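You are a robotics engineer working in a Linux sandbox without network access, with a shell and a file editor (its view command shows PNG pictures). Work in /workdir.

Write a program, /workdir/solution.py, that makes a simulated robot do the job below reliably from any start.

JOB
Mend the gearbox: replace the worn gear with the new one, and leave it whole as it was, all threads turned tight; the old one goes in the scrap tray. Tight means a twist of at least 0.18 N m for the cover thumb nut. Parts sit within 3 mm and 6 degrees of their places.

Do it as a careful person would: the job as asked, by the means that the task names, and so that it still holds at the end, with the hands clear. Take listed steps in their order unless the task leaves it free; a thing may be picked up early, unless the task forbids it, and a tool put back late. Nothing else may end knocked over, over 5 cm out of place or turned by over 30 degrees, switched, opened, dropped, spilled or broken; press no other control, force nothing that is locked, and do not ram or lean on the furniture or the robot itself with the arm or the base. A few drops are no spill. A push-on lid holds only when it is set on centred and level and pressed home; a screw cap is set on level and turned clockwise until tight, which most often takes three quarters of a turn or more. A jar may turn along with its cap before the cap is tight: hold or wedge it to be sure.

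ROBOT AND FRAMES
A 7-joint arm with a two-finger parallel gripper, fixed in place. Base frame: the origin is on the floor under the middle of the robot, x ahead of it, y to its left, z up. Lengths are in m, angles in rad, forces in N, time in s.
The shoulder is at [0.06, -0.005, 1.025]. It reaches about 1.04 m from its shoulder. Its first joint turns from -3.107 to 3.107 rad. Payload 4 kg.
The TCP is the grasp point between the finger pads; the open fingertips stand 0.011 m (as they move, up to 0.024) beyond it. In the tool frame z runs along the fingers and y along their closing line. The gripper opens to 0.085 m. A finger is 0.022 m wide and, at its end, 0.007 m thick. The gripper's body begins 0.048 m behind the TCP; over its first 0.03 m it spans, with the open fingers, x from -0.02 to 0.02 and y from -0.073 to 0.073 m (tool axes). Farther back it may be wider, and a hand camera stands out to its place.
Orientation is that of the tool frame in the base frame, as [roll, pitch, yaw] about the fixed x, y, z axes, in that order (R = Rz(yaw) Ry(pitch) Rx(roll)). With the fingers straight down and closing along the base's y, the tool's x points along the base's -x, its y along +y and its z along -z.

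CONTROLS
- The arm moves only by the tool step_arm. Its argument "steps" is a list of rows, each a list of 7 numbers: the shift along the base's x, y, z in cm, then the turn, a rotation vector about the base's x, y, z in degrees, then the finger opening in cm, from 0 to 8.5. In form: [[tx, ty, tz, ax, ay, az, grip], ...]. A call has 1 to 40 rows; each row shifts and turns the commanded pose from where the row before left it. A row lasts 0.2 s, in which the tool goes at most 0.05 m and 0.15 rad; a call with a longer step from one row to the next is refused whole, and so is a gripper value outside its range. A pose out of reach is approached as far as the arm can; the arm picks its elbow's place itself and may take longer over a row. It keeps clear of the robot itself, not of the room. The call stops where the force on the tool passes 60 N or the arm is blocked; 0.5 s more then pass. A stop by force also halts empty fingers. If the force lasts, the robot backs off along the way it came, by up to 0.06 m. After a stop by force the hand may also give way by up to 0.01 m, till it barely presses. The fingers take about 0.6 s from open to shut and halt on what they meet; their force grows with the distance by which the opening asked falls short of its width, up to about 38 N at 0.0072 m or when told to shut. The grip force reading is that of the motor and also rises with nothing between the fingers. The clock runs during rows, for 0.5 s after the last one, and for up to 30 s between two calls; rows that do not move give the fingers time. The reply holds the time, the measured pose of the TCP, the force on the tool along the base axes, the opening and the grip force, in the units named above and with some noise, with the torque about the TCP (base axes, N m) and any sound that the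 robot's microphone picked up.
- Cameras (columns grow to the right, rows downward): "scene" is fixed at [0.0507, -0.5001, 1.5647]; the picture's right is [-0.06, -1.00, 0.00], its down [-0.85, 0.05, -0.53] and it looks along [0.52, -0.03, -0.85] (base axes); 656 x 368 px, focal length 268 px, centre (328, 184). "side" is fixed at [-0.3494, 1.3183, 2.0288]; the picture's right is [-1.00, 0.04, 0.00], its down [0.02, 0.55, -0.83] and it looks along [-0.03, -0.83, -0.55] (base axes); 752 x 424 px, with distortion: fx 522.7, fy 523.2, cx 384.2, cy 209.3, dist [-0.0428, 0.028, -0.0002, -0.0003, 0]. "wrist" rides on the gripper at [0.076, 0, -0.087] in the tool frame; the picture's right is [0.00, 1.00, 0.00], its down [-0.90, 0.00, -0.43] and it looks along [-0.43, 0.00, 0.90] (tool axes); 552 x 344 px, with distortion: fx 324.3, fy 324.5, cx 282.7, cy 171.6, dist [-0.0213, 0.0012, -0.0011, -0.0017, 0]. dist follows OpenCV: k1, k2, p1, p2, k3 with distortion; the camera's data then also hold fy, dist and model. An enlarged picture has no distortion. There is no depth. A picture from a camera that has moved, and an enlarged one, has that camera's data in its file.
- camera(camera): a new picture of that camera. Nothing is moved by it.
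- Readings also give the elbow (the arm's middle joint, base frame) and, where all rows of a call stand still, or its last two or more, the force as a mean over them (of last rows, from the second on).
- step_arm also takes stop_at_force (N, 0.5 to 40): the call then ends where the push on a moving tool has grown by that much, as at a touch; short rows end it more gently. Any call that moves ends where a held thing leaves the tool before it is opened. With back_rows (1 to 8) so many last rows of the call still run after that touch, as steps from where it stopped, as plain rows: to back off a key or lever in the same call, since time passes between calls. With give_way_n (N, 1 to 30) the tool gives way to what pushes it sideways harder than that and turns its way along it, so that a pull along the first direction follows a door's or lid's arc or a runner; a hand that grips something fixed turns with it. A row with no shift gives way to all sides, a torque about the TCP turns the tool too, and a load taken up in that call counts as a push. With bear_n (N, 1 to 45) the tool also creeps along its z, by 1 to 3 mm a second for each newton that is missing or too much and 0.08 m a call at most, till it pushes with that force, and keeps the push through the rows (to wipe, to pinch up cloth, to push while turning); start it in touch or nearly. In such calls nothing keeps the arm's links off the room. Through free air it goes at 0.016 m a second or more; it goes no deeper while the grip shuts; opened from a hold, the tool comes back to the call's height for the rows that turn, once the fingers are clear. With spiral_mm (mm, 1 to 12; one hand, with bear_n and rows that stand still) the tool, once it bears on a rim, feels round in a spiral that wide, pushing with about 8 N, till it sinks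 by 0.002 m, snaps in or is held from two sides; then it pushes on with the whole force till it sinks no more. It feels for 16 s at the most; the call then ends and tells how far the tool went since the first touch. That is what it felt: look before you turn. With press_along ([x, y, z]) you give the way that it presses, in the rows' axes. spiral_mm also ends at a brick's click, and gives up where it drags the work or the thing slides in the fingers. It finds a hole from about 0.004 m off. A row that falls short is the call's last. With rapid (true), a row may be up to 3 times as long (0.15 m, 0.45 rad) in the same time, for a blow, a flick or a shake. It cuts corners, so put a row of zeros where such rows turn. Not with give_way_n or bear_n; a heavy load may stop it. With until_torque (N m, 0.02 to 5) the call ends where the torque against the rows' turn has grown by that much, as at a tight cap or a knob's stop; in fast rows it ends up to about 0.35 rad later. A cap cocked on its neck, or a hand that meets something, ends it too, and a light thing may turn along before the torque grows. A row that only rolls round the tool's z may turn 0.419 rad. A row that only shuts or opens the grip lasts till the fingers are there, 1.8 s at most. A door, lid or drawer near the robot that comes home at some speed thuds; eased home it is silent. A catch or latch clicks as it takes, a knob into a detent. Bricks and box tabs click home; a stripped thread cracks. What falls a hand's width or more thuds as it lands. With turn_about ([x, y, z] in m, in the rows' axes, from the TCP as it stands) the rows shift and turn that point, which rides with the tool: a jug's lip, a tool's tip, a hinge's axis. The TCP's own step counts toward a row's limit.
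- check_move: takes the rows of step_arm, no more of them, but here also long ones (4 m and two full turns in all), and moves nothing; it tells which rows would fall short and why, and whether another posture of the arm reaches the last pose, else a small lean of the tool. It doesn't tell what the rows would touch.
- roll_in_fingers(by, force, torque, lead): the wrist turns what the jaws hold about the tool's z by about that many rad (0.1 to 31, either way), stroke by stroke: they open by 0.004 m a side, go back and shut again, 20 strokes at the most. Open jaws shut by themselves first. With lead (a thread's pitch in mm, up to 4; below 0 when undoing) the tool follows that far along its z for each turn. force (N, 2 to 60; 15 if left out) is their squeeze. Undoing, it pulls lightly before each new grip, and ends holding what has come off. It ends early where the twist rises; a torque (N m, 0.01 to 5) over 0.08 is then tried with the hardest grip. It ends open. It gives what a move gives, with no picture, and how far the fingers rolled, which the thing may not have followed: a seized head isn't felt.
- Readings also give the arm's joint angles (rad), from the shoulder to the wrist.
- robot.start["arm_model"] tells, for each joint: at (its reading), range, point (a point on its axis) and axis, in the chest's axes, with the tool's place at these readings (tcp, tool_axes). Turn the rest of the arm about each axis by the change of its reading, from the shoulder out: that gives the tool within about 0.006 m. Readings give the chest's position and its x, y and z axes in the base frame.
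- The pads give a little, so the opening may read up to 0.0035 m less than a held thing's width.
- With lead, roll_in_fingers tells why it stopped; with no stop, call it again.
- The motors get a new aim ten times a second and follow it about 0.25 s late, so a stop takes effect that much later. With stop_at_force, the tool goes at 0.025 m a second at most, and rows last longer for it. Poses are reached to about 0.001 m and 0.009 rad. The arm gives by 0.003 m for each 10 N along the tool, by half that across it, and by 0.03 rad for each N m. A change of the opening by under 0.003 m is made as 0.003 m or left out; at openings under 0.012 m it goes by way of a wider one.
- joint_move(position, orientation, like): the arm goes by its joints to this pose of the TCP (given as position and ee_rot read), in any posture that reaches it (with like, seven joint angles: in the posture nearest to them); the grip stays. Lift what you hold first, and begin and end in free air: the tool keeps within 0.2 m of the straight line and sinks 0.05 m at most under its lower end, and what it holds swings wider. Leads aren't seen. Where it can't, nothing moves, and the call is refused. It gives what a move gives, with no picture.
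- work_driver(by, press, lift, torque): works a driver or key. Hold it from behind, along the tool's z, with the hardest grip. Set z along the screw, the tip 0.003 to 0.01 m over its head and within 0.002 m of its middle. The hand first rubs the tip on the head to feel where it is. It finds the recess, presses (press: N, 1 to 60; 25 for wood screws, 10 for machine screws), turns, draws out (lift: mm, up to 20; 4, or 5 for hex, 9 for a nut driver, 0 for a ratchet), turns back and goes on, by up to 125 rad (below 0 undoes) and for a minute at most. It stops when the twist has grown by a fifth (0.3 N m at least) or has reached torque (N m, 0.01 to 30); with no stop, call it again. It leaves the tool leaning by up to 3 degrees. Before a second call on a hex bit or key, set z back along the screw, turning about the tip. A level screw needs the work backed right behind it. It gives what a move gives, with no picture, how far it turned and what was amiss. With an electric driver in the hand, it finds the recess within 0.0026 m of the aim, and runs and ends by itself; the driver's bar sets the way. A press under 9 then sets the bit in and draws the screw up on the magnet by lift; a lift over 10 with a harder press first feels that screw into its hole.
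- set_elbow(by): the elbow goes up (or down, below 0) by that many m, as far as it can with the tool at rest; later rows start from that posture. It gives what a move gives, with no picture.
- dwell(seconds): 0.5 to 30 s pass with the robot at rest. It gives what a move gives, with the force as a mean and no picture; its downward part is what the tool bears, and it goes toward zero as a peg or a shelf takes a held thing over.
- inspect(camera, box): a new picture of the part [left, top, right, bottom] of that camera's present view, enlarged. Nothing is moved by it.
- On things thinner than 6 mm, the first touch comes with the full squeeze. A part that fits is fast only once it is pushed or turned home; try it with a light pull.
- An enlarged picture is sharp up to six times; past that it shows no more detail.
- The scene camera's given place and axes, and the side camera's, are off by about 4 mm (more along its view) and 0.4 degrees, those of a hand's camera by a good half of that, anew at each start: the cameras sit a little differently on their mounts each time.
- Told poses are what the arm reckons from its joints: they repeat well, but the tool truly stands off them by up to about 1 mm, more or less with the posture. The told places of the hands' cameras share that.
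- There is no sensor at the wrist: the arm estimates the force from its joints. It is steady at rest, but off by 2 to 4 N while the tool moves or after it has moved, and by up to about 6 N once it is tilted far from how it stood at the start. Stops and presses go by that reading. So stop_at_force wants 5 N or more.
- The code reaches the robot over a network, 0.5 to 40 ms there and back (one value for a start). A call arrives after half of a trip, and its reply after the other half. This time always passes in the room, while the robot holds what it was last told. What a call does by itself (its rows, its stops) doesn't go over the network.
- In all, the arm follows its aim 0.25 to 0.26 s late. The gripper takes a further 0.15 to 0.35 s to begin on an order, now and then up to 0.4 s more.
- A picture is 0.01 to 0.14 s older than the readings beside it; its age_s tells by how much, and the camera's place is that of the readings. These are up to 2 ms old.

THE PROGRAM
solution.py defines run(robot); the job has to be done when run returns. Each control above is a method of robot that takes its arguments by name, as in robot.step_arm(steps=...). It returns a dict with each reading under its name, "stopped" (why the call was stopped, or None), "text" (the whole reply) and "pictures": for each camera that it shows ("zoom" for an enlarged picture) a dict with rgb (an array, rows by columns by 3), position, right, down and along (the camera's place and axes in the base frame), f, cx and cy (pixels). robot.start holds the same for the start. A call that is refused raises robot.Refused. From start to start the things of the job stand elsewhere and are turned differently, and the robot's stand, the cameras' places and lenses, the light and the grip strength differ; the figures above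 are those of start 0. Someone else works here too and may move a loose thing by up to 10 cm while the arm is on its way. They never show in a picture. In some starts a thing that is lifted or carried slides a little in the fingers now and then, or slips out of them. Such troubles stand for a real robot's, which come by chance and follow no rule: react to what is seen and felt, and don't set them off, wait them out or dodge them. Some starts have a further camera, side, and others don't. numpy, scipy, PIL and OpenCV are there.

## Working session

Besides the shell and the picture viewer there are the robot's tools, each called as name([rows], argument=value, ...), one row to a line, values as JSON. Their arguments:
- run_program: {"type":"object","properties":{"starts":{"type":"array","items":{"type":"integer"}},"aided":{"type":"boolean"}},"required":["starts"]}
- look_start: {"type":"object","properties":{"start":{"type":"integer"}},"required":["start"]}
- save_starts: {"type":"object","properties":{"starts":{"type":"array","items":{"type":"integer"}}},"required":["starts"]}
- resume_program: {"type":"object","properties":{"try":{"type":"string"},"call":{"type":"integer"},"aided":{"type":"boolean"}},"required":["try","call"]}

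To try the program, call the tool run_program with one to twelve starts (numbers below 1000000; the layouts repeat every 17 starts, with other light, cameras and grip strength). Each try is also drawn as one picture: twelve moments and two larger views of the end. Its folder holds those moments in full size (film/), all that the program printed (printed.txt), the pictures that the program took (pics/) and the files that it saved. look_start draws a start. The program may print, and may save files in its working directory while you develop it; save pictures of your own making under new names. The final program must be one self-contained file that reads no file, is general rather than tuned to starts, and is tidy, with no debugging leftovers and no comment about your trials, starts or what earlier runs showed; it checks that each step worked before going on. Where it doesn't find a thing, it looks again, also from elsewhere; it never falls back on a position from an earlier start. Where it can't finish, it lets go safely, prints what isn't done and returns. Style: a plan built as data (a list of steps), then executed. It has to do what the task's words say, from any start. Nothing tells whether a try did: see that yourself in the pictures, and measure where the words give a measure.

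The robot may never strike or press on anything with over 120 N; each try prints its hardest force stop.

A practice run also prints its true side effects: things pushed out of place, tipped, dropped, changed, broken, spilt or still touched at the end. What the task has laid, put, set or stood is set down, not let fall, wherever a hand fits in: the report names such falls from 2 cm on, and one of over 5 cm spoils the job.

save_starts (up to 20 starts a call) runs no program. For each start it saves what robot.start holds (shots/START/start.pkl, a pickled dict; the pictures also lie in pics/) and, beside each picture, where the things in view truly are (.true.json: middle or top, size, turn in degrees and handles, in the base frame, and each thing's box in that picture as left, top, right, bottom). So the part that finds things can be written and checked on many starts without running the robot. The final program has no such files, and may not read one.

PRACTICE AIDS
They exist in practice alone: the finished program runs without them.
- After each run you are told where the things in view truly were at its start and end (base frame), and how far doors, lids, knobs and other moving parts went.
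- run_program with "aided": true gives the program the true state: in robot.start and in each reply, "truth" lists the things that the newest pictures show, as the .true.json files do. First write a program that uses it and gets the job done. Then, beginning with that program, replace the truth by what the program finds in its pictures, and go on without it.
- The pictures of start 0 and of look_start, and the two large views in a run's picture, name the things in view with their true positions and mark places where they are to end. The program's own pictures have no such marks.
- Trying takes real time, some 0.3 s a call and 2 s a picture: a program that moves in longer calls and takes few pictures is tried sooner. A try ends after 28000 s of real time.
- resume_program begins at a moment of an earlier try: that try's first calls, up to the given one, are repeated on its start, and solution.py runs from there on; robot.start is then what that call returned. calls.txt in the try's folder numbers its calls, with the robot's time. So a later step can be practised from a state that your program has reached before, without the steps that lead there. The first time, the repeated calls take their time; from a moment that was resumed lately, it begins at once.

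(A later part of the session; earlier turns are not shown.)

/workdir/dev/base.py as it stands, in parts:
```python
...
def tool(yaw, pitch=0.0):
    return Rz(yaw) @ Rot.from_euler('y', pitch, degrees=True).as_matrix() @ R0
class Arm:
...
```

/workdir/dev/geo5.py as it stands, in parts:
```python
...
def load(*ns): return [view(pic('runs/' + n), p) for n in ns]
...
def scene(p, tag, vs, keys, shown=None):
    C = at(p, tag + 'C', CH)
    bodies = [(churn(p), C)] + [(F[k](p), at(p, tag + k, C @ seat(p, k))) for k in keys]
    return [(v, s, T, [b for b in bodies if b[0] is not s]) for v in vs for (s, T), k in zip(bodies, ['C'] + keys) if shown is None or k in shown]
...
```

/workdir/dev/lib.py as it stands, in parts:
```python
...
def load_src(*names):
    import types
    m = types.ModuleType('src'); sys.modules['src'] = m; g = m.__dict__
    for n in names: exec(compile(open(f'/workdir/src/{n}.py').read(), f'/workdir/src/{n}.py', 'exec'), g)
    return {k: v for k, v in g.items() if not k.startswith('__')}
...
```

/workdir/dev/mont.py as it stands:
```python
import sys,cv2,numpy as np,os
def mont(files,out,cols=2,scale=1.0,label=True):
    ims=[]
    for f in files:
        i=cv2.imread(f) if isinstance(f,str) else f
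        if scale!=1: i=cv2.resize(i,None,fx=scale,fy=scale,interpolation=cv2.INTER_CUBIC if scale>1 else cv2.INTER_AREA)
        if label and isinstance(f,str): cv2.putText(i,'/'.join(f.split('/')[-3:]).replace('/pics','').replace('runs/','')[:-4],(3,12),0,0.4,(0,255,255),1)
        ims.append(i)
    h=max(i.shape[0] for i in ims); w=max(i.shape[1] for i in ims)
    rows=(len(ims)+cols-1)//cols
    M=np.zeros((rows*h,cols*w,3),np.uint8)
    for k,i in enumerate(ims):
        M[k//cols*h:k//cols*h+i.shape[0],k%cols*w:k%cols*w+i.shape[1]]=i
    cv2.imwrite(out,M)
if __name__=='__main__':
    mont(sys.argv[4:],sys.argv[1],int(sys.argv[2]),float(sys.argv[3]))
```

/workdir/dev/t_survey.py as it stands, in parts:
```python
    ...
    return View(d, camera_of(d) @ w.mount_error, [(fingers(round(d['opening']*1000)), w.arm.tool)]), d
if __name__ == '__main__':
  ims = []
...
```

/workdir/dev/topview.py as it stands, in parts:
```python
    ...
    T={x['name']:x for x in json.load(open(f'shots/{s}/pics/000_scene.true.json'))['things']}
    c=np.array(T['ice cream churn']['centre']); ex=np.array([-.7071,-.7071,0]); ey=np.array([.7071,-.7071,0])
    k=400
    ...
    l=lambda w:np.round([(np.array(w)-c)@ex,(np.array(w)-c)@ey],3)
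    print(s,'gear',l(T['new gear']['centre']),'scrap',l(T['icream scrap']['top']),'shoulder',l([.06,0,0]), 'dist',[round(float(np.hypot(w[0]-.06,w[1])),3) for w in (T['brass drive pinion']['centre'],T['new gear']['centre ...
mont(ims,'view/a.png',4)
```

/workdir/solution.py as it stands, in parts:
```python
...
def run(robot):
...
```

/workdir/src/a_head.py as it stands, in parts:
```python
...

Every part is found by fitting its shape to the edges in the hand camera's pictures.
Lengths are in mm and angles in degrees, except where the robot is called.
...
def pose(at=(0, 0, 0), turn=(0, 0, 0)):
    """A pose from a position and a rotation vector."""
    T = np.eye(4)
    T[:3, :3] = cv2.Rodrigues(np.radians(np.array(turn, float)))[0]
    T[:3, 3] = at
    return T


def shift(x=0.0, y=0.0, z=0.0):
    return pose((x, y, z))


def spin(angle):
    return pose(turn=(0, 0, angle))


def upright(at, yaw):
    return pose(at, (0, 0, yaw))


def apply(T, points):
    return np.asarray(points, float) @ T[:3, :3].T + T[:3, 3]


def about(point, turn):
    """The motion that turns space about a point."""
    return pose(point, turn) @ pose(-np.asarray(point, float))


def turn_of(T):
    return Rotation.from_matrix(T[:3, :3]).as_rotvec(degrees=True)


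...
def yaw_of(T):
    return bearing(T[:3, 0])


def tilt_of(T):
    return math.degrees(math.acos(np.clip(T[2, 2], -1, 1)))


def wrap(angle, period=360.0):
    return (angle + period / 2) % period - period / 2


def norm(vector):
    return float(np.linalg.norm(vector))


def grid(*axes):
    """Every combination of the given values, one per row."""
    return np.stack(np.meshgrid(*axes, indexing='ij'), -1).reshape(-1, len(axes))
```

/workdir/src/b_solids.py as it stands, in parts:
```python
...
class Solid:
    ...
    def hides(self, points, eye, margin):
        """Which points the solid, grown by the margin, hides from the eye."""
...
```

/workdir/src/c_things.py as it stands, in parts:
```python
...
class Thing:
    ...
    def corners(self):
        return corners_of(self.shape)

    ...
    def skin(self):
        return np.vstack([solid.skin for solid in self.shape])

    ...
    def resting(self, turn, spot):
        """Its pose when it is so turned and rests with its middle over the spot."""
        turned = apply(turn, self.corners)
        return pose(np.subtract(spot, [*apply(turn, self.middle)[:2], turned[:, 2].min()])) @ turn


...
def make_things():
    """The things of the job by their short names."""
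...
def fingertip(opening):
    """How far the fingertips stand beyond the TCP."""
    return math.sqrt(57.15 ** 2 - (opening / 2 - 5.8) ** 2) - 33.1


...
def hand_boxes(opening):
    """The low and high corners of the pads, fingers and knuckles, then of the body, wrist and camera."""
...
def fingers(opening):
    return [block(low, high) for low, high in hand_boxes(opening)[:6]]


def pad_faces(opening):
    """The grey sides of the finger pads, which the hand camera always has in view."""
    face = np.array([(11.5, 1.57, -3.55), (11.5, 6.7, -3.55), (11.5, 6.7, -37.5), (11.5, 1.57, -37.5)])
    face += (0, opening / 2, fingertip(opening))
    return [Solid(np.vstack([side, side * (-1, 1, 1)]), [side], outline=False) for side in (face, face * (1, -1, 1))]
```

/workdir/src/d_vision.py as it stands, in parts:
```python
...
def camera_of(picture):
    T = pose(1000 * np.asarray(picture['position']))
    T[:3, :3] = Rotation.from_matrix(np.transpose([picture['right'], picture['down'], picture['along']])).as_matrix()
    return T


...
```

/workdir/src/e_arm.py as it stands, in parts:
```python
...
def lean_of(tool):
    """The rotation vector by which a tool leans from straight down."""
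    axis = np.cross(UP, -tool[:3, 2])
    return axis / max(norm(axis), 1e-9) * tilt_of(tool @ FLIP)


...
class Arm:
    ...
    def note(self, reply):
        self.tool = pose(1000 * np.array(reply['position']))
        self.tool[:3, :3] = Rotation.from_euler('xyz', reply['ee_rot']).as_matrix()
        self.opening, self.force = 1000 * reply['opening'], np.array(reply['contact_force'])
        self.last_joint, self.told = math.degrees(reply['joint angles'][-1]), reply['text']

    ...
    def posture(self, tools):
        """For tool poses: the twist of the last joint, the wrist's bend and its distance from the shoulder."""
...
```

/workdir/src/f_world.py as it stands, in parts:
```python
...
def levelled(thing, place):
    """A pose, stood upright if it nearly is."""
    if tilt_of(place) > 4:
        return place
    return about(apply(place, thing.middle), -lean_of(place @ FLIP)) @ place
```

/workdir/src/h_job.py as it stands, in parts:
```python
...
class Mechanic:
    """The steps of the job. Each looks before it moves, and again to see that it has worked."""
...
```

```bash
        if not any(foot is not None and world.find_churn(self.overlook(foot, start[2])) for foot in hints()):
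            raise Trouble('the churn is not to be seen')

    def follow_churn(self):
        if not self.world.fit_churn([self.world.look()]):
            self.locate_churn()
            raise Trouble('the churn has moved')

    def find(self, thing):
        """Search for a thing where it was last seen, then all over the table."""
        world = self.world
        points = self.around_churn()
        if thing in self.last_seen:
            points.insert(0, np.r_[self.last_seen[thing][:2], world.table])
        for point in points + [point + 70 * heading(45) for point in points]:
            view = self.overlook(point)
            if world.over_churn(point + 200 * UP) and not world.fit_churn([view]):
                self.locate_churn()
            elif world.search(view, thing):
                return
        raise Trouble(f'the {thing.name} is not to be found')

    def lose(self, thing):
        if thing.pose is not None:
            self.last_seen[thing] = apply(thing.pose, thing.middle)
        thing.pose = None

    def survey(self):
        """Find the churn, how the hand camera truly sits, the trays, the new gear and the bare table."""
        arm, world = self.arm, self.world
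        self.locate_churn()
        views = []
        for twist in 0, -90, 90:
            arm.to(arm.facing(apply(world.churn.pose, 248 * UP), twist))
            arm.grip = 40
            arm.arrive()
            views.append(world.look())
        world.calibrate(views, world.look(apply(arm.tool, corners_of(pad_faces(arm.opening)))))
        world.find_crank(views)
        arm.grip, views = 85, []
        wanted = [world.things[name] for name in ('scrap tray', 'spares tray', 'new gear')]
        for point in self.around_churn()[:3]:
            views.append(self.overlook(point))
            for thing in wanted:
                if thing.pose is None and len(views) > 1:
                    world.search(views[-1], thing)
        for thing in wanted:
            if thing.pose is None and thing.name != 'spares tray':
                self.find(thing)
        world.map_table(views)

    # -- taking a part

    def grasp(self, part, goal):
        arm, world = self.arm, self.world
        for _ in range(3):
            if part.pose is None:
                self.find(part)
            grip, expected = Planner(world, part).grip_for(goal), part.pose
            arm.grip = grip.opening
            self.travel(shift(z=LOOK) @ expected @ grip.tool)
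            if world.on_churn(part):
                self.follow_churn()
            if not world.see(part) and not world.search(world.look(), part):
                self.lose(part)
            elif is_near(expected @ grip.tool, part.pose @ grip.tool):
                break
        else:
            raise Trouble('it does not stay where it is seen')
        target = part.pose @ grip.tool
        arm.to(shift(z=LOOK - 5) @ target, 25).to(target, 25).go(stop_at_force=8)
        if arm.tool[2, 3] > target[2, 3] + 2.5:
            raise Trouble('the fingers met something')
        arm.jaws(0).go()
        if abs(arm.opening - grip.width) > 4:
            raise Trouble('the fingers missed it')
        world.held, world.in_hand = part, pose((inv(arm.tool) @ target)[:3, 3] * (1, 0, 1)) @ inv(grip.tool)

    def lift(self, height, most=12):
        if self.arm.rise(height, 25).go(stop_at_force=most):
            raise Trouble('it does not come free')
        self.check_grip()

    def check_grip(self):
        if self.arm.opening < min(hold.width for hold in self.world.held.holds) - 5:
            raise Trouble('it has slipped out of the fingers')

    def take(self, part, goal):
        self.grasp(part, goal)
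        if not self.world.on_pin(part):
            return self.lift(10)
        if part.thread is not None:
            self.unscrew(part)
        self.lift(part.tip + 4, 40 if part.name == 'cap' else 12)

    # -- nuts

    def turn_nut(self, nut, angle):
        """Turn the held nut along its thread, counter-clockwise if positive."""
        rise = PITCH * angle / 360
        self.arm.circle(nut.pose[:3, 3], angle, rise).go()
        self.check_grip()
        nut.pose, nut.thread = shift(z=rise) @ nut.pose, nut.thread - angle

    def regrip(self, nut, twist):
        """Let go of the nut, swing the hand round to a twist and take it again."""
        arm, hold = self.arm, nut.holds[0]
        point = apply(nut.pose, hold.centre) + (fingertip(hold.width) - 6) * UP
        arm.jaws(hold.width + 7).to(arm.facing(point + 8 * UP, arm.twist)).circle(point, twist - arm.twist)
        arm.rise(-8, 25).wait(1).jaws(0)
        self.world.in_hand = inv(arm.aim) @ nut.pose

    def unscrew(self, nut):
        nut.thread = max(nut.thread, 300)
        self.turn_nut(nut, TWIST - self.arm.twist)
        while nut.thread > -130:
            self.regrip(nut, -TWIST)
            self.turn_nut(nut, min(2 * TWIST, nut.thread + 135))
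        nut.thread = 0

    def screw_on(self, nut):
        """Turn the nut down until it stops and the fingers, at their hardest, ride up on its flats."""
        arm = self.arm
        nut.thread = 0
        self.turn_nut(nut, -TWIST - arm.twist)
        while nut.thread < THREAD + 500:
            self.regrip(nut, TWIST)
            self.turn_nut(nut, -np.clip(THREAD - 150 - nut.thread, 0, 2 * TWIST))
            narrowest = arm.opening
            while arm.twist > 14 - TWIST:
                self.turn_nut(nut, -15)
                narrowest = min(narrowest, arm.opening)
                if arm.opening > narrowest + 0.7:
                    nut.thread = THREAD
                    return
        raise Trouble('it does not get tight')

    # -- putting a part down

    def carry(self, part, goal):
        """Bring the held part over the next place on its way to the goal; gives that pose and its kind."""
        world = self.world
        for _ in range(4):
            place, kind = Planner(world, part).place_for(goal)
            expected = place @ inv(world.in_hand)
            self.travel(shift(z=part.tip + 12 if kind == 'seat' else 28) @ expected)
            self.check_grip()
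            carrier = world.things['scrap tray'] if kind == 'scrap tray' else world.churn
            before = carrier.pose
            if kind == 'seat':
                self.follow_churn()
            elif kind == 'scrap tray' and not world.see(carrier, 12):
                self.lose(carrier)
                self.find(carrier)
            if not world.see_held() and not world.see_held_anew():
                raise Trouble('it is not to be seen in the fingers')
            place = carrier.pose @ inv(before) @ place
            if is_near(expected, place @ inv(world.in_hand), 1 if kind == 'seat' and part.thread is not None else 8):
                return place, kind
        raise Trouble('it does not hold still in the fingers')

    def insert(self, part, seat):
        """Lower the held part onto its pin, feeling for the hole and for the gaps between teeth."""
        arm, world = self.arm, self.world
        target = seat @ inv(world.in_hand)
        arm.to(shift(z=max(arm.aim[2, 3] - target[2, 3] - 5, part.tip + 5)) @ target, 25).go(stop_at_force=10)
        height = arm.lower(target, part.mouth + 3)
        for turn in 7.5, -15, 22.5, -30, 0:
            if height < part.bite + 2.2:
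                return
            if not turn or part.thread is not None:
                break
            if 0 < part.period < 360 and height < 11:
                arm.rise(2, 25).circle(seat[:3, 3], turn).go()
                height = arm.lower(shift(z=target[2, 3] - arm.aim[2, 3]) @ arm.aim, height + 2)
            elif abs(turn) < 20:
                arm.wait(2).go(bear_n=8, spiral_mm=3, press_along=[0, 0, -1])
                height = arm.tool[2, 3] - target[2, 3]
        raise Trouble('it does not go down on its pin')

    def turn_home(self, part):
        """Turn the held part on its pin until it points as it did at first."""
        arm, home = self.arm, self.world.home(part)
        off = wrap(yaw_of(arm.tool @ self.world.in_hand) - yaw_of(home), max(part.period, 90))
        if abs(off) > 1.5:
            arm.rise(0.5).circle(home[:3, 3], -off).go()

    def press_cap(self):
        arm = self.arm
        for force in 26, 34, 45:
            arm.wait(8).go(bear_n=force)
            snapped = 'snap' in arm.told
            arm.rise(GIVE * force, 25).go()
            if snapped:
                return
        raise Trouble('it does not snap on')

    def release(self, part, place):
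        """Let go of the part, and look whether it stays in its place."""
        arm, world = self.arm, self.world
        world.held, part.pose = None, place
        arm.jaws(arm.opening + 8).rise(10, 50).rise(LOOK - 10, 100).arrive()
        if world.on_churn(part):
            self.follow_churn()
        if not world.see(part):
            raise Trouble('it is not where it was put')

    def put(self, part, goal):
        """Put the held part down at the goal, or on the way there. Gives the kind of the place."""
        arm, world = self.arm, self.world
        place, kind = self.carry(part, goal)
        if kind != 'seat':
            height = arm.lower(place @ inv(world.in_hand), 5)
            if height > 6:
                world.bare[world.cells_near(place[:3, 3], part.radius + 30)] = 0
                raise Trouble('something lies in its way')
            self.release(part, place)
            return kind if kind != 'table' or tilt_of(part.pose) < 10 else 'on its side'
        self.insert(part, place)
        if part.thread is not None:
            part.pose = shift(z=part.bite) @ place
            self.screw_on(part)
        elif part.name == 'cap':
            self.press_cap()
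        elif part.period and part.name != 'cover':
            self.turn_home(part)
        self.release(part, upright(world.home(part)[:3, 3], yaw_of(arm.tool @ world.in_hand)))
        if not world.seated(part):
            raise Trouble('it does not sit in its place')
        if part.name in ('cover', 'collar'):
            world.see_pinion()
        return kind

    def back_off(self, part):
        """After trouble: lift the part clear if it is still held and comes freely, or else let go of it."""
        arm, world = self.arm, self.world
        if world.held:
            with suppress(Trouble):
                self.check_grip()
                return self.lift(part.tip + 8)
            world.held, part.pose = None, arm.tool @ world.in_hand
        self.lose(part)
        arm.jaws(max(arm.opening + 8, arm.grip)).rise(LOOK, 50).go()

    def bring(self, name, goal):
        """Bring a part to its goal ('table', 'scrap tray' or 'seat'), from wherever it is or gets to."""
        part, setbacks = self.world.things[name], 0
        for _ in range(TRIES):
            try:
                if not self.world.held:
                    setbacks = 0
                    self.take(part, goal)
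                if self.put(part, goal if setbacks < 2 else 'table') == goal:
                    return
            except Trouble as trouble:
                print(f'{part.name}: {trouble}')
                setbacks += 1
                self.back_off(part)
        raise Trouble(f'the {part.name} did not get there in {TRIES} tries')

    # -- the end

    def true_up(self):
        """Turn the crank back to where it pointed, should it have swung aside."""
        world, crank = self.world, self.world.crank
        for _ in range(3):
            if not world.see(crank):
                raise Trouble('the crank is not to be seen')
            if abs(yaw_of(inv(world.home(crank)) @ crank.pose)) < 2.5:
                return
            self.grasp(crank, 'seat')
            self.turn_home(crank)
            self.release(crank, world.home(crank) @ SAGGING)
        raise Trouble('the crank does not point as it did')

    def check(self):
        """Look whether all that shows of the gearbox is in its place and the worn gear is in the scrap tray."""
        arm, world = self.arm, self.world
        arm.grip = 85
        self.travel(arm.facing(apply(world.churn.pose, 260 * UP)))
        self.follow_churn()
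        parts = [world.things[name] for name in ('cover', 'left nut', 'front nut', 'crank', 'cap')]
        amiss = [part.name for part in parts if not (world.see(part) and world.seated(part))]
        if amiss:
            raise Trouble(f'not in place: {", ".join(amiss)}')

    def retire(self):
        """Set down or let go of whatever is held, and take the hand away."""
        arm, world = self.arm, self.world
        if world.held:
            with suppress(Trouble):
                self.put(world.held, 'table')
        with suppress(Trouble):
            if world.held:
                arm.lower(shift(z=world.table - arm.aim[2, 3]) @ arm.aim, 5)
            arm.jaws(arm.opening + 8).rise(max(world.table + 330 - arm.aim[2, 3], 0), 100).go()


def is_near(a, b, angle=8.0):
    return norm(a[:3, 3] - b[:3, 3]) < 8 and norm(lean_of(a) - lean_of(b)) < angle and norm(turn_of(inv(a) @ b)) < 15


# ---------------------------------------------------------------- the plan

PLAN = [
    ('look the work over', Mechanic.survey),
    ('pull off the cap', Mechanic.bring, 'cap', 'table'),
    ('lift off the crank', Mechanic.bring, 'crank', 'table'),
    ('lift off the collar', Mechanic.bring, 'collar', 'table'),
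    ('unscrew the front thumb nut', Mechanic.bring, 'front nut', 'table'),
    ('unscrew the left thumb nut', Mechanic.bring, 'left nut', 'table'),
    ('lift off the cover', Mechanic.bring, 'cover', 'table'),
    ('take out the pinion', Mechanic.bring, 'pinion', 'table'),
    ('take out the green gear', Mechanic.bring, 'green gear', 'table'),
    ('lay the worn gear in the scrap tray', Mechanic.bring, 'worn gear', 'scrap tray'),
    ('fit the new gear', Mechanic.bring, 'new gear', 'seat'),
    ('fit the green gear', Mechanic.bring, 'green gear', 'seat'),
    ('fit the pinion', Mechanic.bring, 'pinion', 'seat'),
    ('fit the cover', Mechanic.bring, 'cover', 'seat'),
    ('screw the left thumb nut tight', Mechanic.bring, 'left nut', 'seat'),
    ('screw the front thumb nut tight', Mechanic.bring, 'front nut', 'seat'),
    ('fit the collar', Mechanic.bring, 'collar', 'seat'),
    ('fit the crank', Mechanic.bring, 'crank', 'seat'),
    ('press on the cap', Mechanic.bring, 'cap', 'seat'),
    ('true up the crank', Mechanic.true_up),
    ('check the gearbox', Mechanic.check),
]


def run(robot):
    mechanic = Mechanic(robot)
    for number, (words, action, *arguments) in enumerate(PLAN):
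        try:
            action(mechanic, *arguments)
        except Trouble as trouble:
            print(f'Stopped: {trouble}. Not done: {"; ".join(step[0] for step in PLAN[number:])}.')
            break
        print(f'Done: {words}')
    mechanic.retire()
E
python - <<'E'
s = open('/workdir/src/a_head.py').read()
s = s.replace("import math\n", "import math\nfrom contextlib import suppress\n").replace("from functools import cached_property, lru_cache\n", "from functools import cached_property, lru_cache\nfrom operator import itemgetter\n")
s = s.replace('''class Trouble(Exception):
    """A step did not work out."""
''', '''class Trouble(Exception):
    """A step did not work out."""


first, second = itemgetter(0), itemgetter(1)
''')
open('/workdir/src/a_head.py','w').write(s)
s = open('/workdir/src/c_things.py').read()
s = s.replace('''    def resting(self, turn, spot):''', '''    def turns(self, *rests):
        """The turns in which it may be found, in these rests or in any."""
        yaws, turns = np.arange(0, 360, min(15, 400 / self.radius)), []
        for rest in rests or (UPRIGHT, *self.rests):
            period = 360 if rest not in (UPRIGHT, ON_HEAD) else self.period if self.period >= 90 else 1
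            turns += [spin(yaw) @ pose(turn=rest) for yaw in yaws[yaws < period]]
        return turns

    def resting(self, turn, spot):''')
s = s.replace("ON_SIDE, ON_HEAD = (0, 90, 0), (0, 180, 0)\n", "UPRIGHT, ON_SIDE, ON_HEAD = (0, 0, 0), (0, 90, 0), (0, 180, 0)\nSAGGING = pose(turn=(0, -3, 0))             # how the crank hangs on the pinion\n")
open('/workdir/src/c_things.py','w').write(s)
s = open('/workdir/src/d_vision.py').read()
s = s.replace("key=lambda result: result[1]", "key=second")
open('/workdir/src/d_vision.py','w').write(s)
s = open('/workdir/src/e_arm.py').read()
s = s.replace("for first in range(0, len(rows), 40):", "for start in range(0, len(rows), 40):").replace("rows[first:first + 40]", "rows[start:start + 40]")
open('/workdir/src/e_arm.py','w').write(s)
s = open('/workdir/src/f_world.py').read()
s = s.replace('''    def map_table(self, views):''', '''    def avoid(self, point, radius):
        """Take the table around a point for no longer bare."""
        row, column = np.round((point - self.map_middle + EXTENT) / CELL).astype(int)[:2]
        cv2.circle(self.bare, (int(column), int(row)), round(radius / CELL), 0, -1)

    def map_table(self, views):''')
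s = s.replace('''        if better > match + 0.04:
            motion, match = loose, better
        if match > FOUND:
            self.in_hand''', '''        if max(match, better) < FOUND + 0.1:
            loose, better = fit(views, body, frame, (9, 0, 9, 0, 50, 0), (8, 0.3, 8, 0.5, 40, roll), step=1.5)
        if better > match + 0.04:
            motion, match = loose, better
        if match > FOUND:
            self.in_hand''')
open('/workdir/src/f_world.py','w').write(s)
s = open('/workdir/src/h_job.py').read()
s = s.replace(" and not world.see_held_anew()", "").replace("world.bare[world.cells_near(place[:3, 3], part.radius + 30)] = 0", "world.avoid(place[:3, 3], part.radius + 30)")
open('/workdir/src/h_job.py','w').write(s)
E
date
```

```text
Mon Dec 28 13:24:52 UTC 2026
```

```bash
cd /workdir; cat > dev/fake.py <<'E'
from lib import *
SRC = sorted(f[:-3] for f in os.listdir('/workdir/src') if f.endswith('.py'))
G = load_src(*SRC); globals().update(G)
from scipy.spatial import ConvexHull
_tri = {}
def faces(solid):
    if id(solid) not in _tri:
        out = []
        for pl in solid.planes:
            c = solid.corners[abs(solid.corners @ pl[:3] + pl[3]) < 0.03]
            if len(c) >= 3: out.append((pl, c))
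        _tri[id(solid)] = out
    return _tri[id(solid)]
def render(cam, f, cx, cy, size, items, C):
    k = 2; W, H = size[0]*k, size[1]*k
    im = np.full((H, W, 3), 150, np.uint8); back = inv(cam)
    def px(P):
        p = apply(back, P); z = np.maximum(p[:, 2:], 5)
        return np.round(np.clip(((cx, cy) + f*p[:, :2]/z)*k - 0.5, -2e4, 2e4)*16).astype(np.int32)
    def poly(P, col, convex=True):
        q = px(P)
        cv2.fillPoly(im, [cv2.convexHull(q) if convex else q], [int(c) for c in np.clip(col, 0, 255)], cv2.LINE_8, 4)
    for x in range(-490, 490, 70):
        for y in range(-190, 400, 59):
            P = apply(C, grid((x, x+70.5), (y, y+59.5), [0.0]))
            if apply(back, P)[:, 2].min() > 10: poly(P, (170, 110, 60))
    P = apply(C, [(-210, 185, 0), (210, 185, 0), (210, 260, 270), (-210, 260, 270)])
    if apply(back, P)[:, 2].min() > 10: poly(P, (230, 230, 230))
    L = []
    for shape, place, col in items:
        for i, s in enumerate(shape):
            P = apply(place, s.corners)
            if apply(back, P)[:, 2].max() > 5: L.append((P[:, 2].max() + 0.3*P[:, 2].min() - 1000*(s.radius > 85 and not s.clear), s, place, np.array(col)*(1 - 0.12*(i % 3))))
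    for _, s, place, col in sorted(L, key=lambda t: t[0]):
        eye = apply(inv(place), cam[:3, 3])
        if s.clear:
            old = im.copy(); poly(apply(place, s.corners), col*0.5 + 130); im[:] = (0.65*old + 0.35*im).astype(np.uint8)
            for r in s.rims: cv2.polylines(im, [px(apply(place, r))], True, (70, 90, 110), 2, cv2.LINE_8, 4)
            continue
        if not s.outline and len(s.rims) == 2 and len(s.rims[0]) > 40:
            a, b = sorted(s.rims, key=lambda r: -norm(r.mean(0) - eye))
            for t in np.linspace(0, 1, 9): poly(apply(place, a + t*(b - a)), col*(0.55 if t < 1 else 1), False)
            continue
        for pl, c in faces(s):
            if pl[:3] @ eye + pl[3] > 0: poly(apply(place, c), col*(0.5 + 0.5*abs(pl[2])) + 40*abs(pl[2])*(max(col) < 60))
        for r in s.rims:
            if np.ptp(r[:, 0]) > 1 and norm(r - r.mean(0))/len(r)**.5 < 9 and not s.hides(r, eye, -0.1).any() and np.ptp(r[:,0]) < 0.7*np.ptp(s.corners[:,0]): poly(apply(place, r), col*0.3)
    im = cv2.resize(im, size, interpolation=cv2.INTER_AREA)
    return np.clip(im + np.random.normal(0, 2, im.shape), 0, 255).astype(np.uint8)
class Fake:
    class Refused(Exception): pass
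    def __init__(s, n, drops={}, moves={}, seed=0):
        s.start = pickle.load(open(f'/workdir/shots/{n}/start.pkl', 'rb')); s.rng = np.random.default_rng(seed)
        T = {}
        for f in glob.glob(f'/workdir/shots/{n}/pics/*.true.json'):
            t = json.load(open(f)); T.update({x['name']: x for x in (t['things'] if isinstance(t, dict) else t)})
        s.t = make_things(); at = lambda x, z=748: upright([*np.array(x['centre'][:2])*1000, z], x['yaw'])
        s.C = s.t['churn'].pose = at(T['ice cream churn'])
        for p in s.t.values():
            if p.holds: p.pose = s.C @ pose(p.seat)
        s.t['crank'].pose = s.t['crank'].pose @ SAGGING
        s.t['scrap tray'].pose = at(T['icream scrap']); s.t['new gear'].pose = at(T['new gear'], 752); s.t['spares tray'].pose = at(T['new gear'])
        s.model = Arm(s); s.tool = s.model.tool; s.q7 = s.model.twist; s.open = 85.0; s.held = None; s.clock = 0; s.calls = 0; s.pics = 0
        s.mount = inv(s.tool) @ camera_of(s.start['pictures']['wrist']); s.err = pose(s.rng.normal(0, 1.5, 3), s.rng.normal(0, .2, 3))
        s.lifts = 0; s.drops, s.moves = drops, moves; s.snapped = True; s.cpu = time.process_time(); s.compute = 0; s.warned = set()
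    def reply(s, stopped=None, text=''):
        s.cpu = time.process_time()
        return dict(position=s.tool[:3, 3]/1000, ee_rot=Rotation.from_matrix(s.tool[:3, :3]).as_euler('xyz'), opening=s.open/1000, contact_force=[0, 0, 0], stopped=stopped, text=text, clock=s.clock, **{'joint angles': [0]*6 + [math.radians(s.q7)]})
    def tick(s):
        s.calls += 1; d = time.process_time() - s.cpu; s.compute += d; s.clock += d
    def inspect(s, camera, box):
        s.tick(); s.pics += 1
        lens = s.start['pictures'][camera]; size = lens['rgb'].shape[1::-1]; k = size[0]/(box[2] - box[0])
        assert 0 <= box[0] < box[2] <= size[0] and 0 <= box[1] < box[3] <= size[1], box
        if camera != 'wrist': return dict(s.reply(), pictures={'zoom': lens})
        cam = s.tool @ s.mount; f, cx, cy = lens['f']*k, (lens['cx'] - box[0])*k, (lens['cy'] - box[1])*k
        items = [(p.shape, p.pose, p.colour) for p in s.t.values()] + [(fingers(round(s.open))[:2] + fingers(round(s.open))[3:5], s.tool, (15, 15, 15)), (pad_faces(s.open), shift(z=300) @ s.tool, (0, 0, 0))][:1]
        rgb = render(cam @ s.err, f, cx, cy, size, items, s.C)
        for face in pad_faces(s.open):
            p = apply(inv(s.mount @ s.err), face.rims[0]); cv2.fillConvexPoly(rgb, np.round(((cx - .5, cy - .5) + f*p[:, :2]/p[:, 2:])*16).astype(np.int32), (120, 120, 120), cv2.LINE_AA, 4)
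        s.last_rgb = rgb
        if os.environ.get('PICS'): cv2.imwrite(f'/tmp/fake/{s.pics:03d}.png', rgb[..., ::-1])
        return dict(s.reply(), pictures={'zoom': dict(rgb=rgb, position=cam[:3, 3]/1000, right=cam[:3, 0], down=cam[:3, 1], along=cam[:3, 2], f=f, cx=cx, cy=cy)})
    def sink(s, p, place, spiral=False):
        "how far below its floor"
        off = apply(inv(s.C), place[:3, 3]) - p.seat
        if norm(off[:2]) < 4 and tilt_of(place) < 12:
            good = norm(off[:2]) < (3 if spiral or p.thread is not None else 1.0) or off[2] < p.mouth - 1
            floor = 0 if good else p.mouth
            if p.thread is not None: floor = 5*(1 - p.thread/THREAD)
            if p.name == 'cap' and good and not s.snapped: floor = 1.8
            return floor - off[2]
        low = apply(place, p.corners)[:, 2].min(); mid = apply(inv(s.C) @ place, p.middle)
        if norm(mid[:2]) < 90: return 748 + (153 if s.t['cover'].pose[2, 3] > 850 and p.name != 'cover' else 111) - low
        return 748 + 4*any(norm((place - s.t[n].pose)[:2, 3]) < 50 for n in ('scrap tray', 'spares tray')) - low
    def grip(s, g):
        if s.held and g > s.open:
            p = s.held; s.held = None; fall = -s.sink(p, p.pose)
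            if fall > 3: print('   FAKE: let fall', p.name, round(fall, 1))
            p.pose = shift(z=-fall) @ levelled(p, p.pose)
            off = apply(inv(s.C), p.pose[:3, 3]) - p.seat
            if p.name == 'crank' and norm(off) < 5: p.pose = p.pose @ SAGGING
        if s.held: return
        if g == 0:
            for p in s.t.values():
                for h in p.holds:
                    c = apply(inv(s.tool) @ p.pose, h.centre); d = fingertip(h.width) - c[2]
                    if abs(c[0]) < 6 and abs(c[1]) < 6 and -1.5 < d < 9.5 and abs(s.tool[:3, 1] @ p.pose[:3, 2]) < .2 and s.open > h.width + 2:
                        s.held, s.open = p, h.width - (p.thread is not None); s.rel = shift(y=-c[1]) @ inv(s.tool) @ p.pose; s.z0 = s.tool[2, 3]; s.counted = False
                        if norm(c[:2]) > 1.5: print('   FAKE: grip offset', p.name, c[:2], round(d, 1))
                        return
        s.open = g
    def collide(s):
        for p in s.t.values():
            if p is s.held or norm(apply(p.pose, p.middle) - s.tool[:3, 3]) > p.radius + 200: continue
            q = apply(inv(s.tool) @ p.pose, p.skin[::2]); B = hand_boxes(round(s.open))
            hit = ((q[:, None] > B[:, 0] + 1) & (q[:, None] < B[:, 1] - 1)).all(2).any(0)
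            if hit.any() and (p.name, s.lifts) not in s.warned: s.warned.add((p.name, s.lifts)); print('   FAKE: hand hits', p.name, np.nonzero(hit)[0], apply(inv(s.C), s.tool[:3, 3]))
    def step_arm(s, steps, stop_at_force=None, bear_n=None, spiral_mm=None, press_along=None):
        s.tick(); assert 1 <= len(steps) <= 40; s.clock += 0.5; text = ''
        if bear_n:
            p = s.held; s.clock += 3
            if p.name == 'cap' and bear_n > 20: s.snapped = True; text = 'snap'
            off = (s.C @ pose(p.seat) - p.pose)[:3, 3]*(1, 1, 0)
            s.tool = pose(off + s.sink(p, p.pose, True)*UP) @ s.tool; p.pose = s.tool @ s.rel
            return s.reply('it sank' if spiral_mm else None, text)
        for r in steps:
            mv, tn, g = np.array(r[:3])*10, np.array(r[3:6]), r[6]*10
            roll = norm(mv) < .3 and norm(tn[:2]) < .2
            assert norm(mv) <= 50 and norm(tn) <= (24 if roll else 8.59) and 0 <= g <= 85, r
            if abs(g - s.open) > 1 and not (s.held and g == 0): s.clock += .6*(not mv.any()); s.grip(g)
            n = max(1, math.ceil(norm(mv)/(.3 if stop_at_force else 12))); s.clock += max(.2, norm(mv)/25*bool(stop_at_force))
            for _ in range(n):
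                s.tool = pose(mv/n) @ about(s.tool[:3, 3], tn/n) @ s.tool
                tw, bend, span = s.model.posture(s.tool); s.q7 += wrap(tw - s.q7)
                if (abs(s.q7) > 172 and s.calls > 3) or span > 730 or bend > 117: print('   FAKE: limit', s.q7, bend, span)
                p = s.held
                if p:
                    p.pose = s.tool @ s.rel; off = apply(inv(s.C), p.pose[:3, 3]) - p.seat
                    if p.thread is not None and norm(off[:2]) < 3 and off[2] < 7:
                        p.thread = max(0, p.thread - tn[2]/n)
                        if p.thread > THREAD: p.thread = THREAD; s.open = 26.9
                        if p.thread > 0 and off[2] > 5*(1 - p.thread/THREAD) + 3 and stop_at_force: return s.reply('force')
                    if p.name == 'cap' and off[2] > 5: s.snapped = False
                    if mv[2] < 0 and s.sink(p, p.pose) > 0 and abs(tn[2]) < 3:
                        if stop_at_force: return s.reply('force')
                        if s.sink(p, p.pose) > 3: print('   FAKE: rammed', p.name, s.sink(p, p.pose))
                    if s.tool[2, 3] > s.z0 + 45 and not s.counted:
                        s.counted = True; s.lifts += 1
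                        if s.lifts in s.moves:
                            name, d = s.moves[s.lifts]; print('   FAKE: moved', name); m = s.C @ pose(d) @ inv(s.C)
                            for q in [q for q in s.t.values() if q is s.t[name] or (q is not p and name == 'churn' and q.pose[2, 3] > 850)]: q.pose = m @ q.pose
                            if name == 'churn': s.C = s.t['churn'].pose
                        if s.lifts in s.drops:
                            rest, xy = s.drops[s.lifts]; s.held = None; s.open = 0
                            p.pose = p.resting(spin(s.rng.uniform(0, 360)) @ pose(turn=([UPRIGHT, *p.rests])[rest]), apply(s.C, xy))
                            print('   FAKE: dropped', p.name); return s.reply('the held thing left the tool')
            s.collide()
        return s.reply()
    def report(s):
        print('clock', round(s.clock), 'compute', round(s.compute), 'calls', s.calls, 'pics', s.pics)
        for n, p in s.t.items():
            if p.holds: o = inv(s.t['scrap tray'].pose if 'worn' in n else s.C @ pose(p.seat)) @ p.pose; print('  ', n, o[:3, 3], turn_of(o), p.thread)
if __name__ == '__main__':
    os.makedirs('/tmp/fake', exist_ok=True)
    r = Fake(int(sys.argv[1]), *[eval(a) for a in sys.argv[2:]])
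    old = Mechanic.release
    def release(m, part, place):
        print(f'   t={r.clock:.0f} cpu={r.compute:.0f} release', part.name, apply(inv(r.C), place[:3, 3]), round(yaw_of(inv(r.C) @ place)), 'tilt', round(tilt_of(place)), 'lean', round(norm(lean_of(m.arm.tool))), 'twist', round(m.arm.twist)); old(m, part, place)
    Mechanic.release = release
    run(r); r.report()
E
time PICS=1 timeout 550 python -u dev/fake.py 0
```

```text
Traceback (most recent call last):
  File "/workdir/dev/fake.py", line 166, in <module>
    r = Fake(int(sys.argv[1]), *[eval(a) for a in sys.argv[2:]])
  File "/workdir/dev/fake.py", line 62, in __init__
    s.t['scrap tray'].pose = at(T['icream scrap']); s.t['new gear'].pose = at(T['new gear'], 752); s.t['spares tray'].pose = at(T['new gear'])
                             ~~^^^^^^^^^^^^^^^^^^^
  File "/workdir/dev/fake.py", line 57, in <lambda>
    s.t = make_things(); at = lambda x, z=748: upright([*np.array(x['centre'][:2])*1000, z], x['yaw'])
                                                                  ~^^^^^^^^^^
KeyError: 'centre'

real	0m0.807s
user	0m0.738s
sys	0m0.098s
```

```bash
cd /workdir; python - <<'E'
import json,glob
for n in (0,14):
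  for f in glob.glob(f'shots/{n}/pics/*scene.true.json'):
    t=json.load(open(f)); t=t['things'] if isinstance(t,dict) else t
    for x in t:
        if 'scrap' in x['name'] or 'new' in x['name']: print(x)
E
sed -i "s/np.array(x\['centre'\]\[:2\])/np.array(x.get('centre', x.get('top'))[:2])/; s/\*1000, z\], x\['yaw'\])/*1000, z], x.get('yaw', -135))/" dev/fake.py; time PICS=1 timeout 550 python -u dev/fake.py 0
```

```text
{'name': 'new gear', 'centre': [0.595, -0.229, 0.764], 'size': [0.074, 0.074, 0.024], 'yaw': -134.0, 'tilt': 0, 'foot_top_z': [0.752, 0.776], 'box': [235, 168, 256, 186]}
{'name': 'icream scrap', 'top': [0.199, -0.637, 0.752], 'size': [0.124, 0.124], 'yaw': -142.0}
{'name': 'new gear', 'centre': [0.555, -0.261, 0.764], 'size': [0.074, 0.074, 0.024], 'yaw': -144.0, 'tilt': 0, 'foot_top_z': [0.752, 0.776], 'box': [336, 122, 354, 137]}
{'name': 'icream scrap', 'top': [0.119, -0.707, 0.752], 'size': [0.124, 0.124], 'yaw': -109.0}
Stopped: the new gear is not to be found. Not done: look the work over; pull off the cap; lift off the crank; lift off the collar; unscrew the front thumb nut; unscrew the left thumb nut; lift off the cover; take out the pinion; take out the green gear; lay the worn gear in the scrap tray; fit the new gear; fit the green gear; fit the pinion; fit the cover; screw the left thumb nut tight; screw the front thumb nut tight; fit the collar; fit the crank; press on the cap; true up the crank; check the gearbox.
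clock 319 compute 279 calls 38 pics 22
   new gear [-270.82  -79.9  -110.  ] [0. 0. 1.] None
   worn gear [-304.18   34.61  114.  ] [0. 0. 7.] None
   green gear [-0.  0.  0.] [0. 0. 0.] None
   pinion [-0.  0.  0.] [0. 0. 0.] None
   cover [0. 0. 0.] [0. 0. 0.] None
   left nut [-0.  0.  0.] [0. 0. 0.] 1760
   front nut [-0.  0.  0.] [0. 0. 0.] 1760
   collar [-0.  0.  0.] [0. 0. 0.] None
   crank [-0.  0.  0.] [ 0. -3. -0.] None
   cap [-0.  0.  0.] [0. 0. 0.] None
real	4m41.876s
user	4m42.643s
sys	0m0.294s
```

```bash
cd /workdir; ls src dev; ls /tmp/fake | head -30; python dev/mont.py view/a.png 4 0.7 $(ls /tmp/fake/*.png | head -16)
```

```text
dev:
base.py
cols.py
fake.py
fit.py
geo1.py
geo2.py
geo3.py
geo4.py
geo5.py
geo6.py
geo7.py
geo8.py
lib.py
mont.py
p_5.json
p_6.json
p_7.json
p_churn.json
p_pads.json
t_arm.py
t_scene.py
t_survey.py
topview.py

src:
a_head.py
b_solids.py
c_things.py
d_vision.py
e_arm.py
f_world.py
g_plan.py
h_job.py
002.png
003.png
004.png
005.png
006.png
007.png
008.png
009.png
010.png
011.png
012.png
013.png
014.png
015.png
016.png
017.png
018.png
019.png
020.png
021.png
022.png
```

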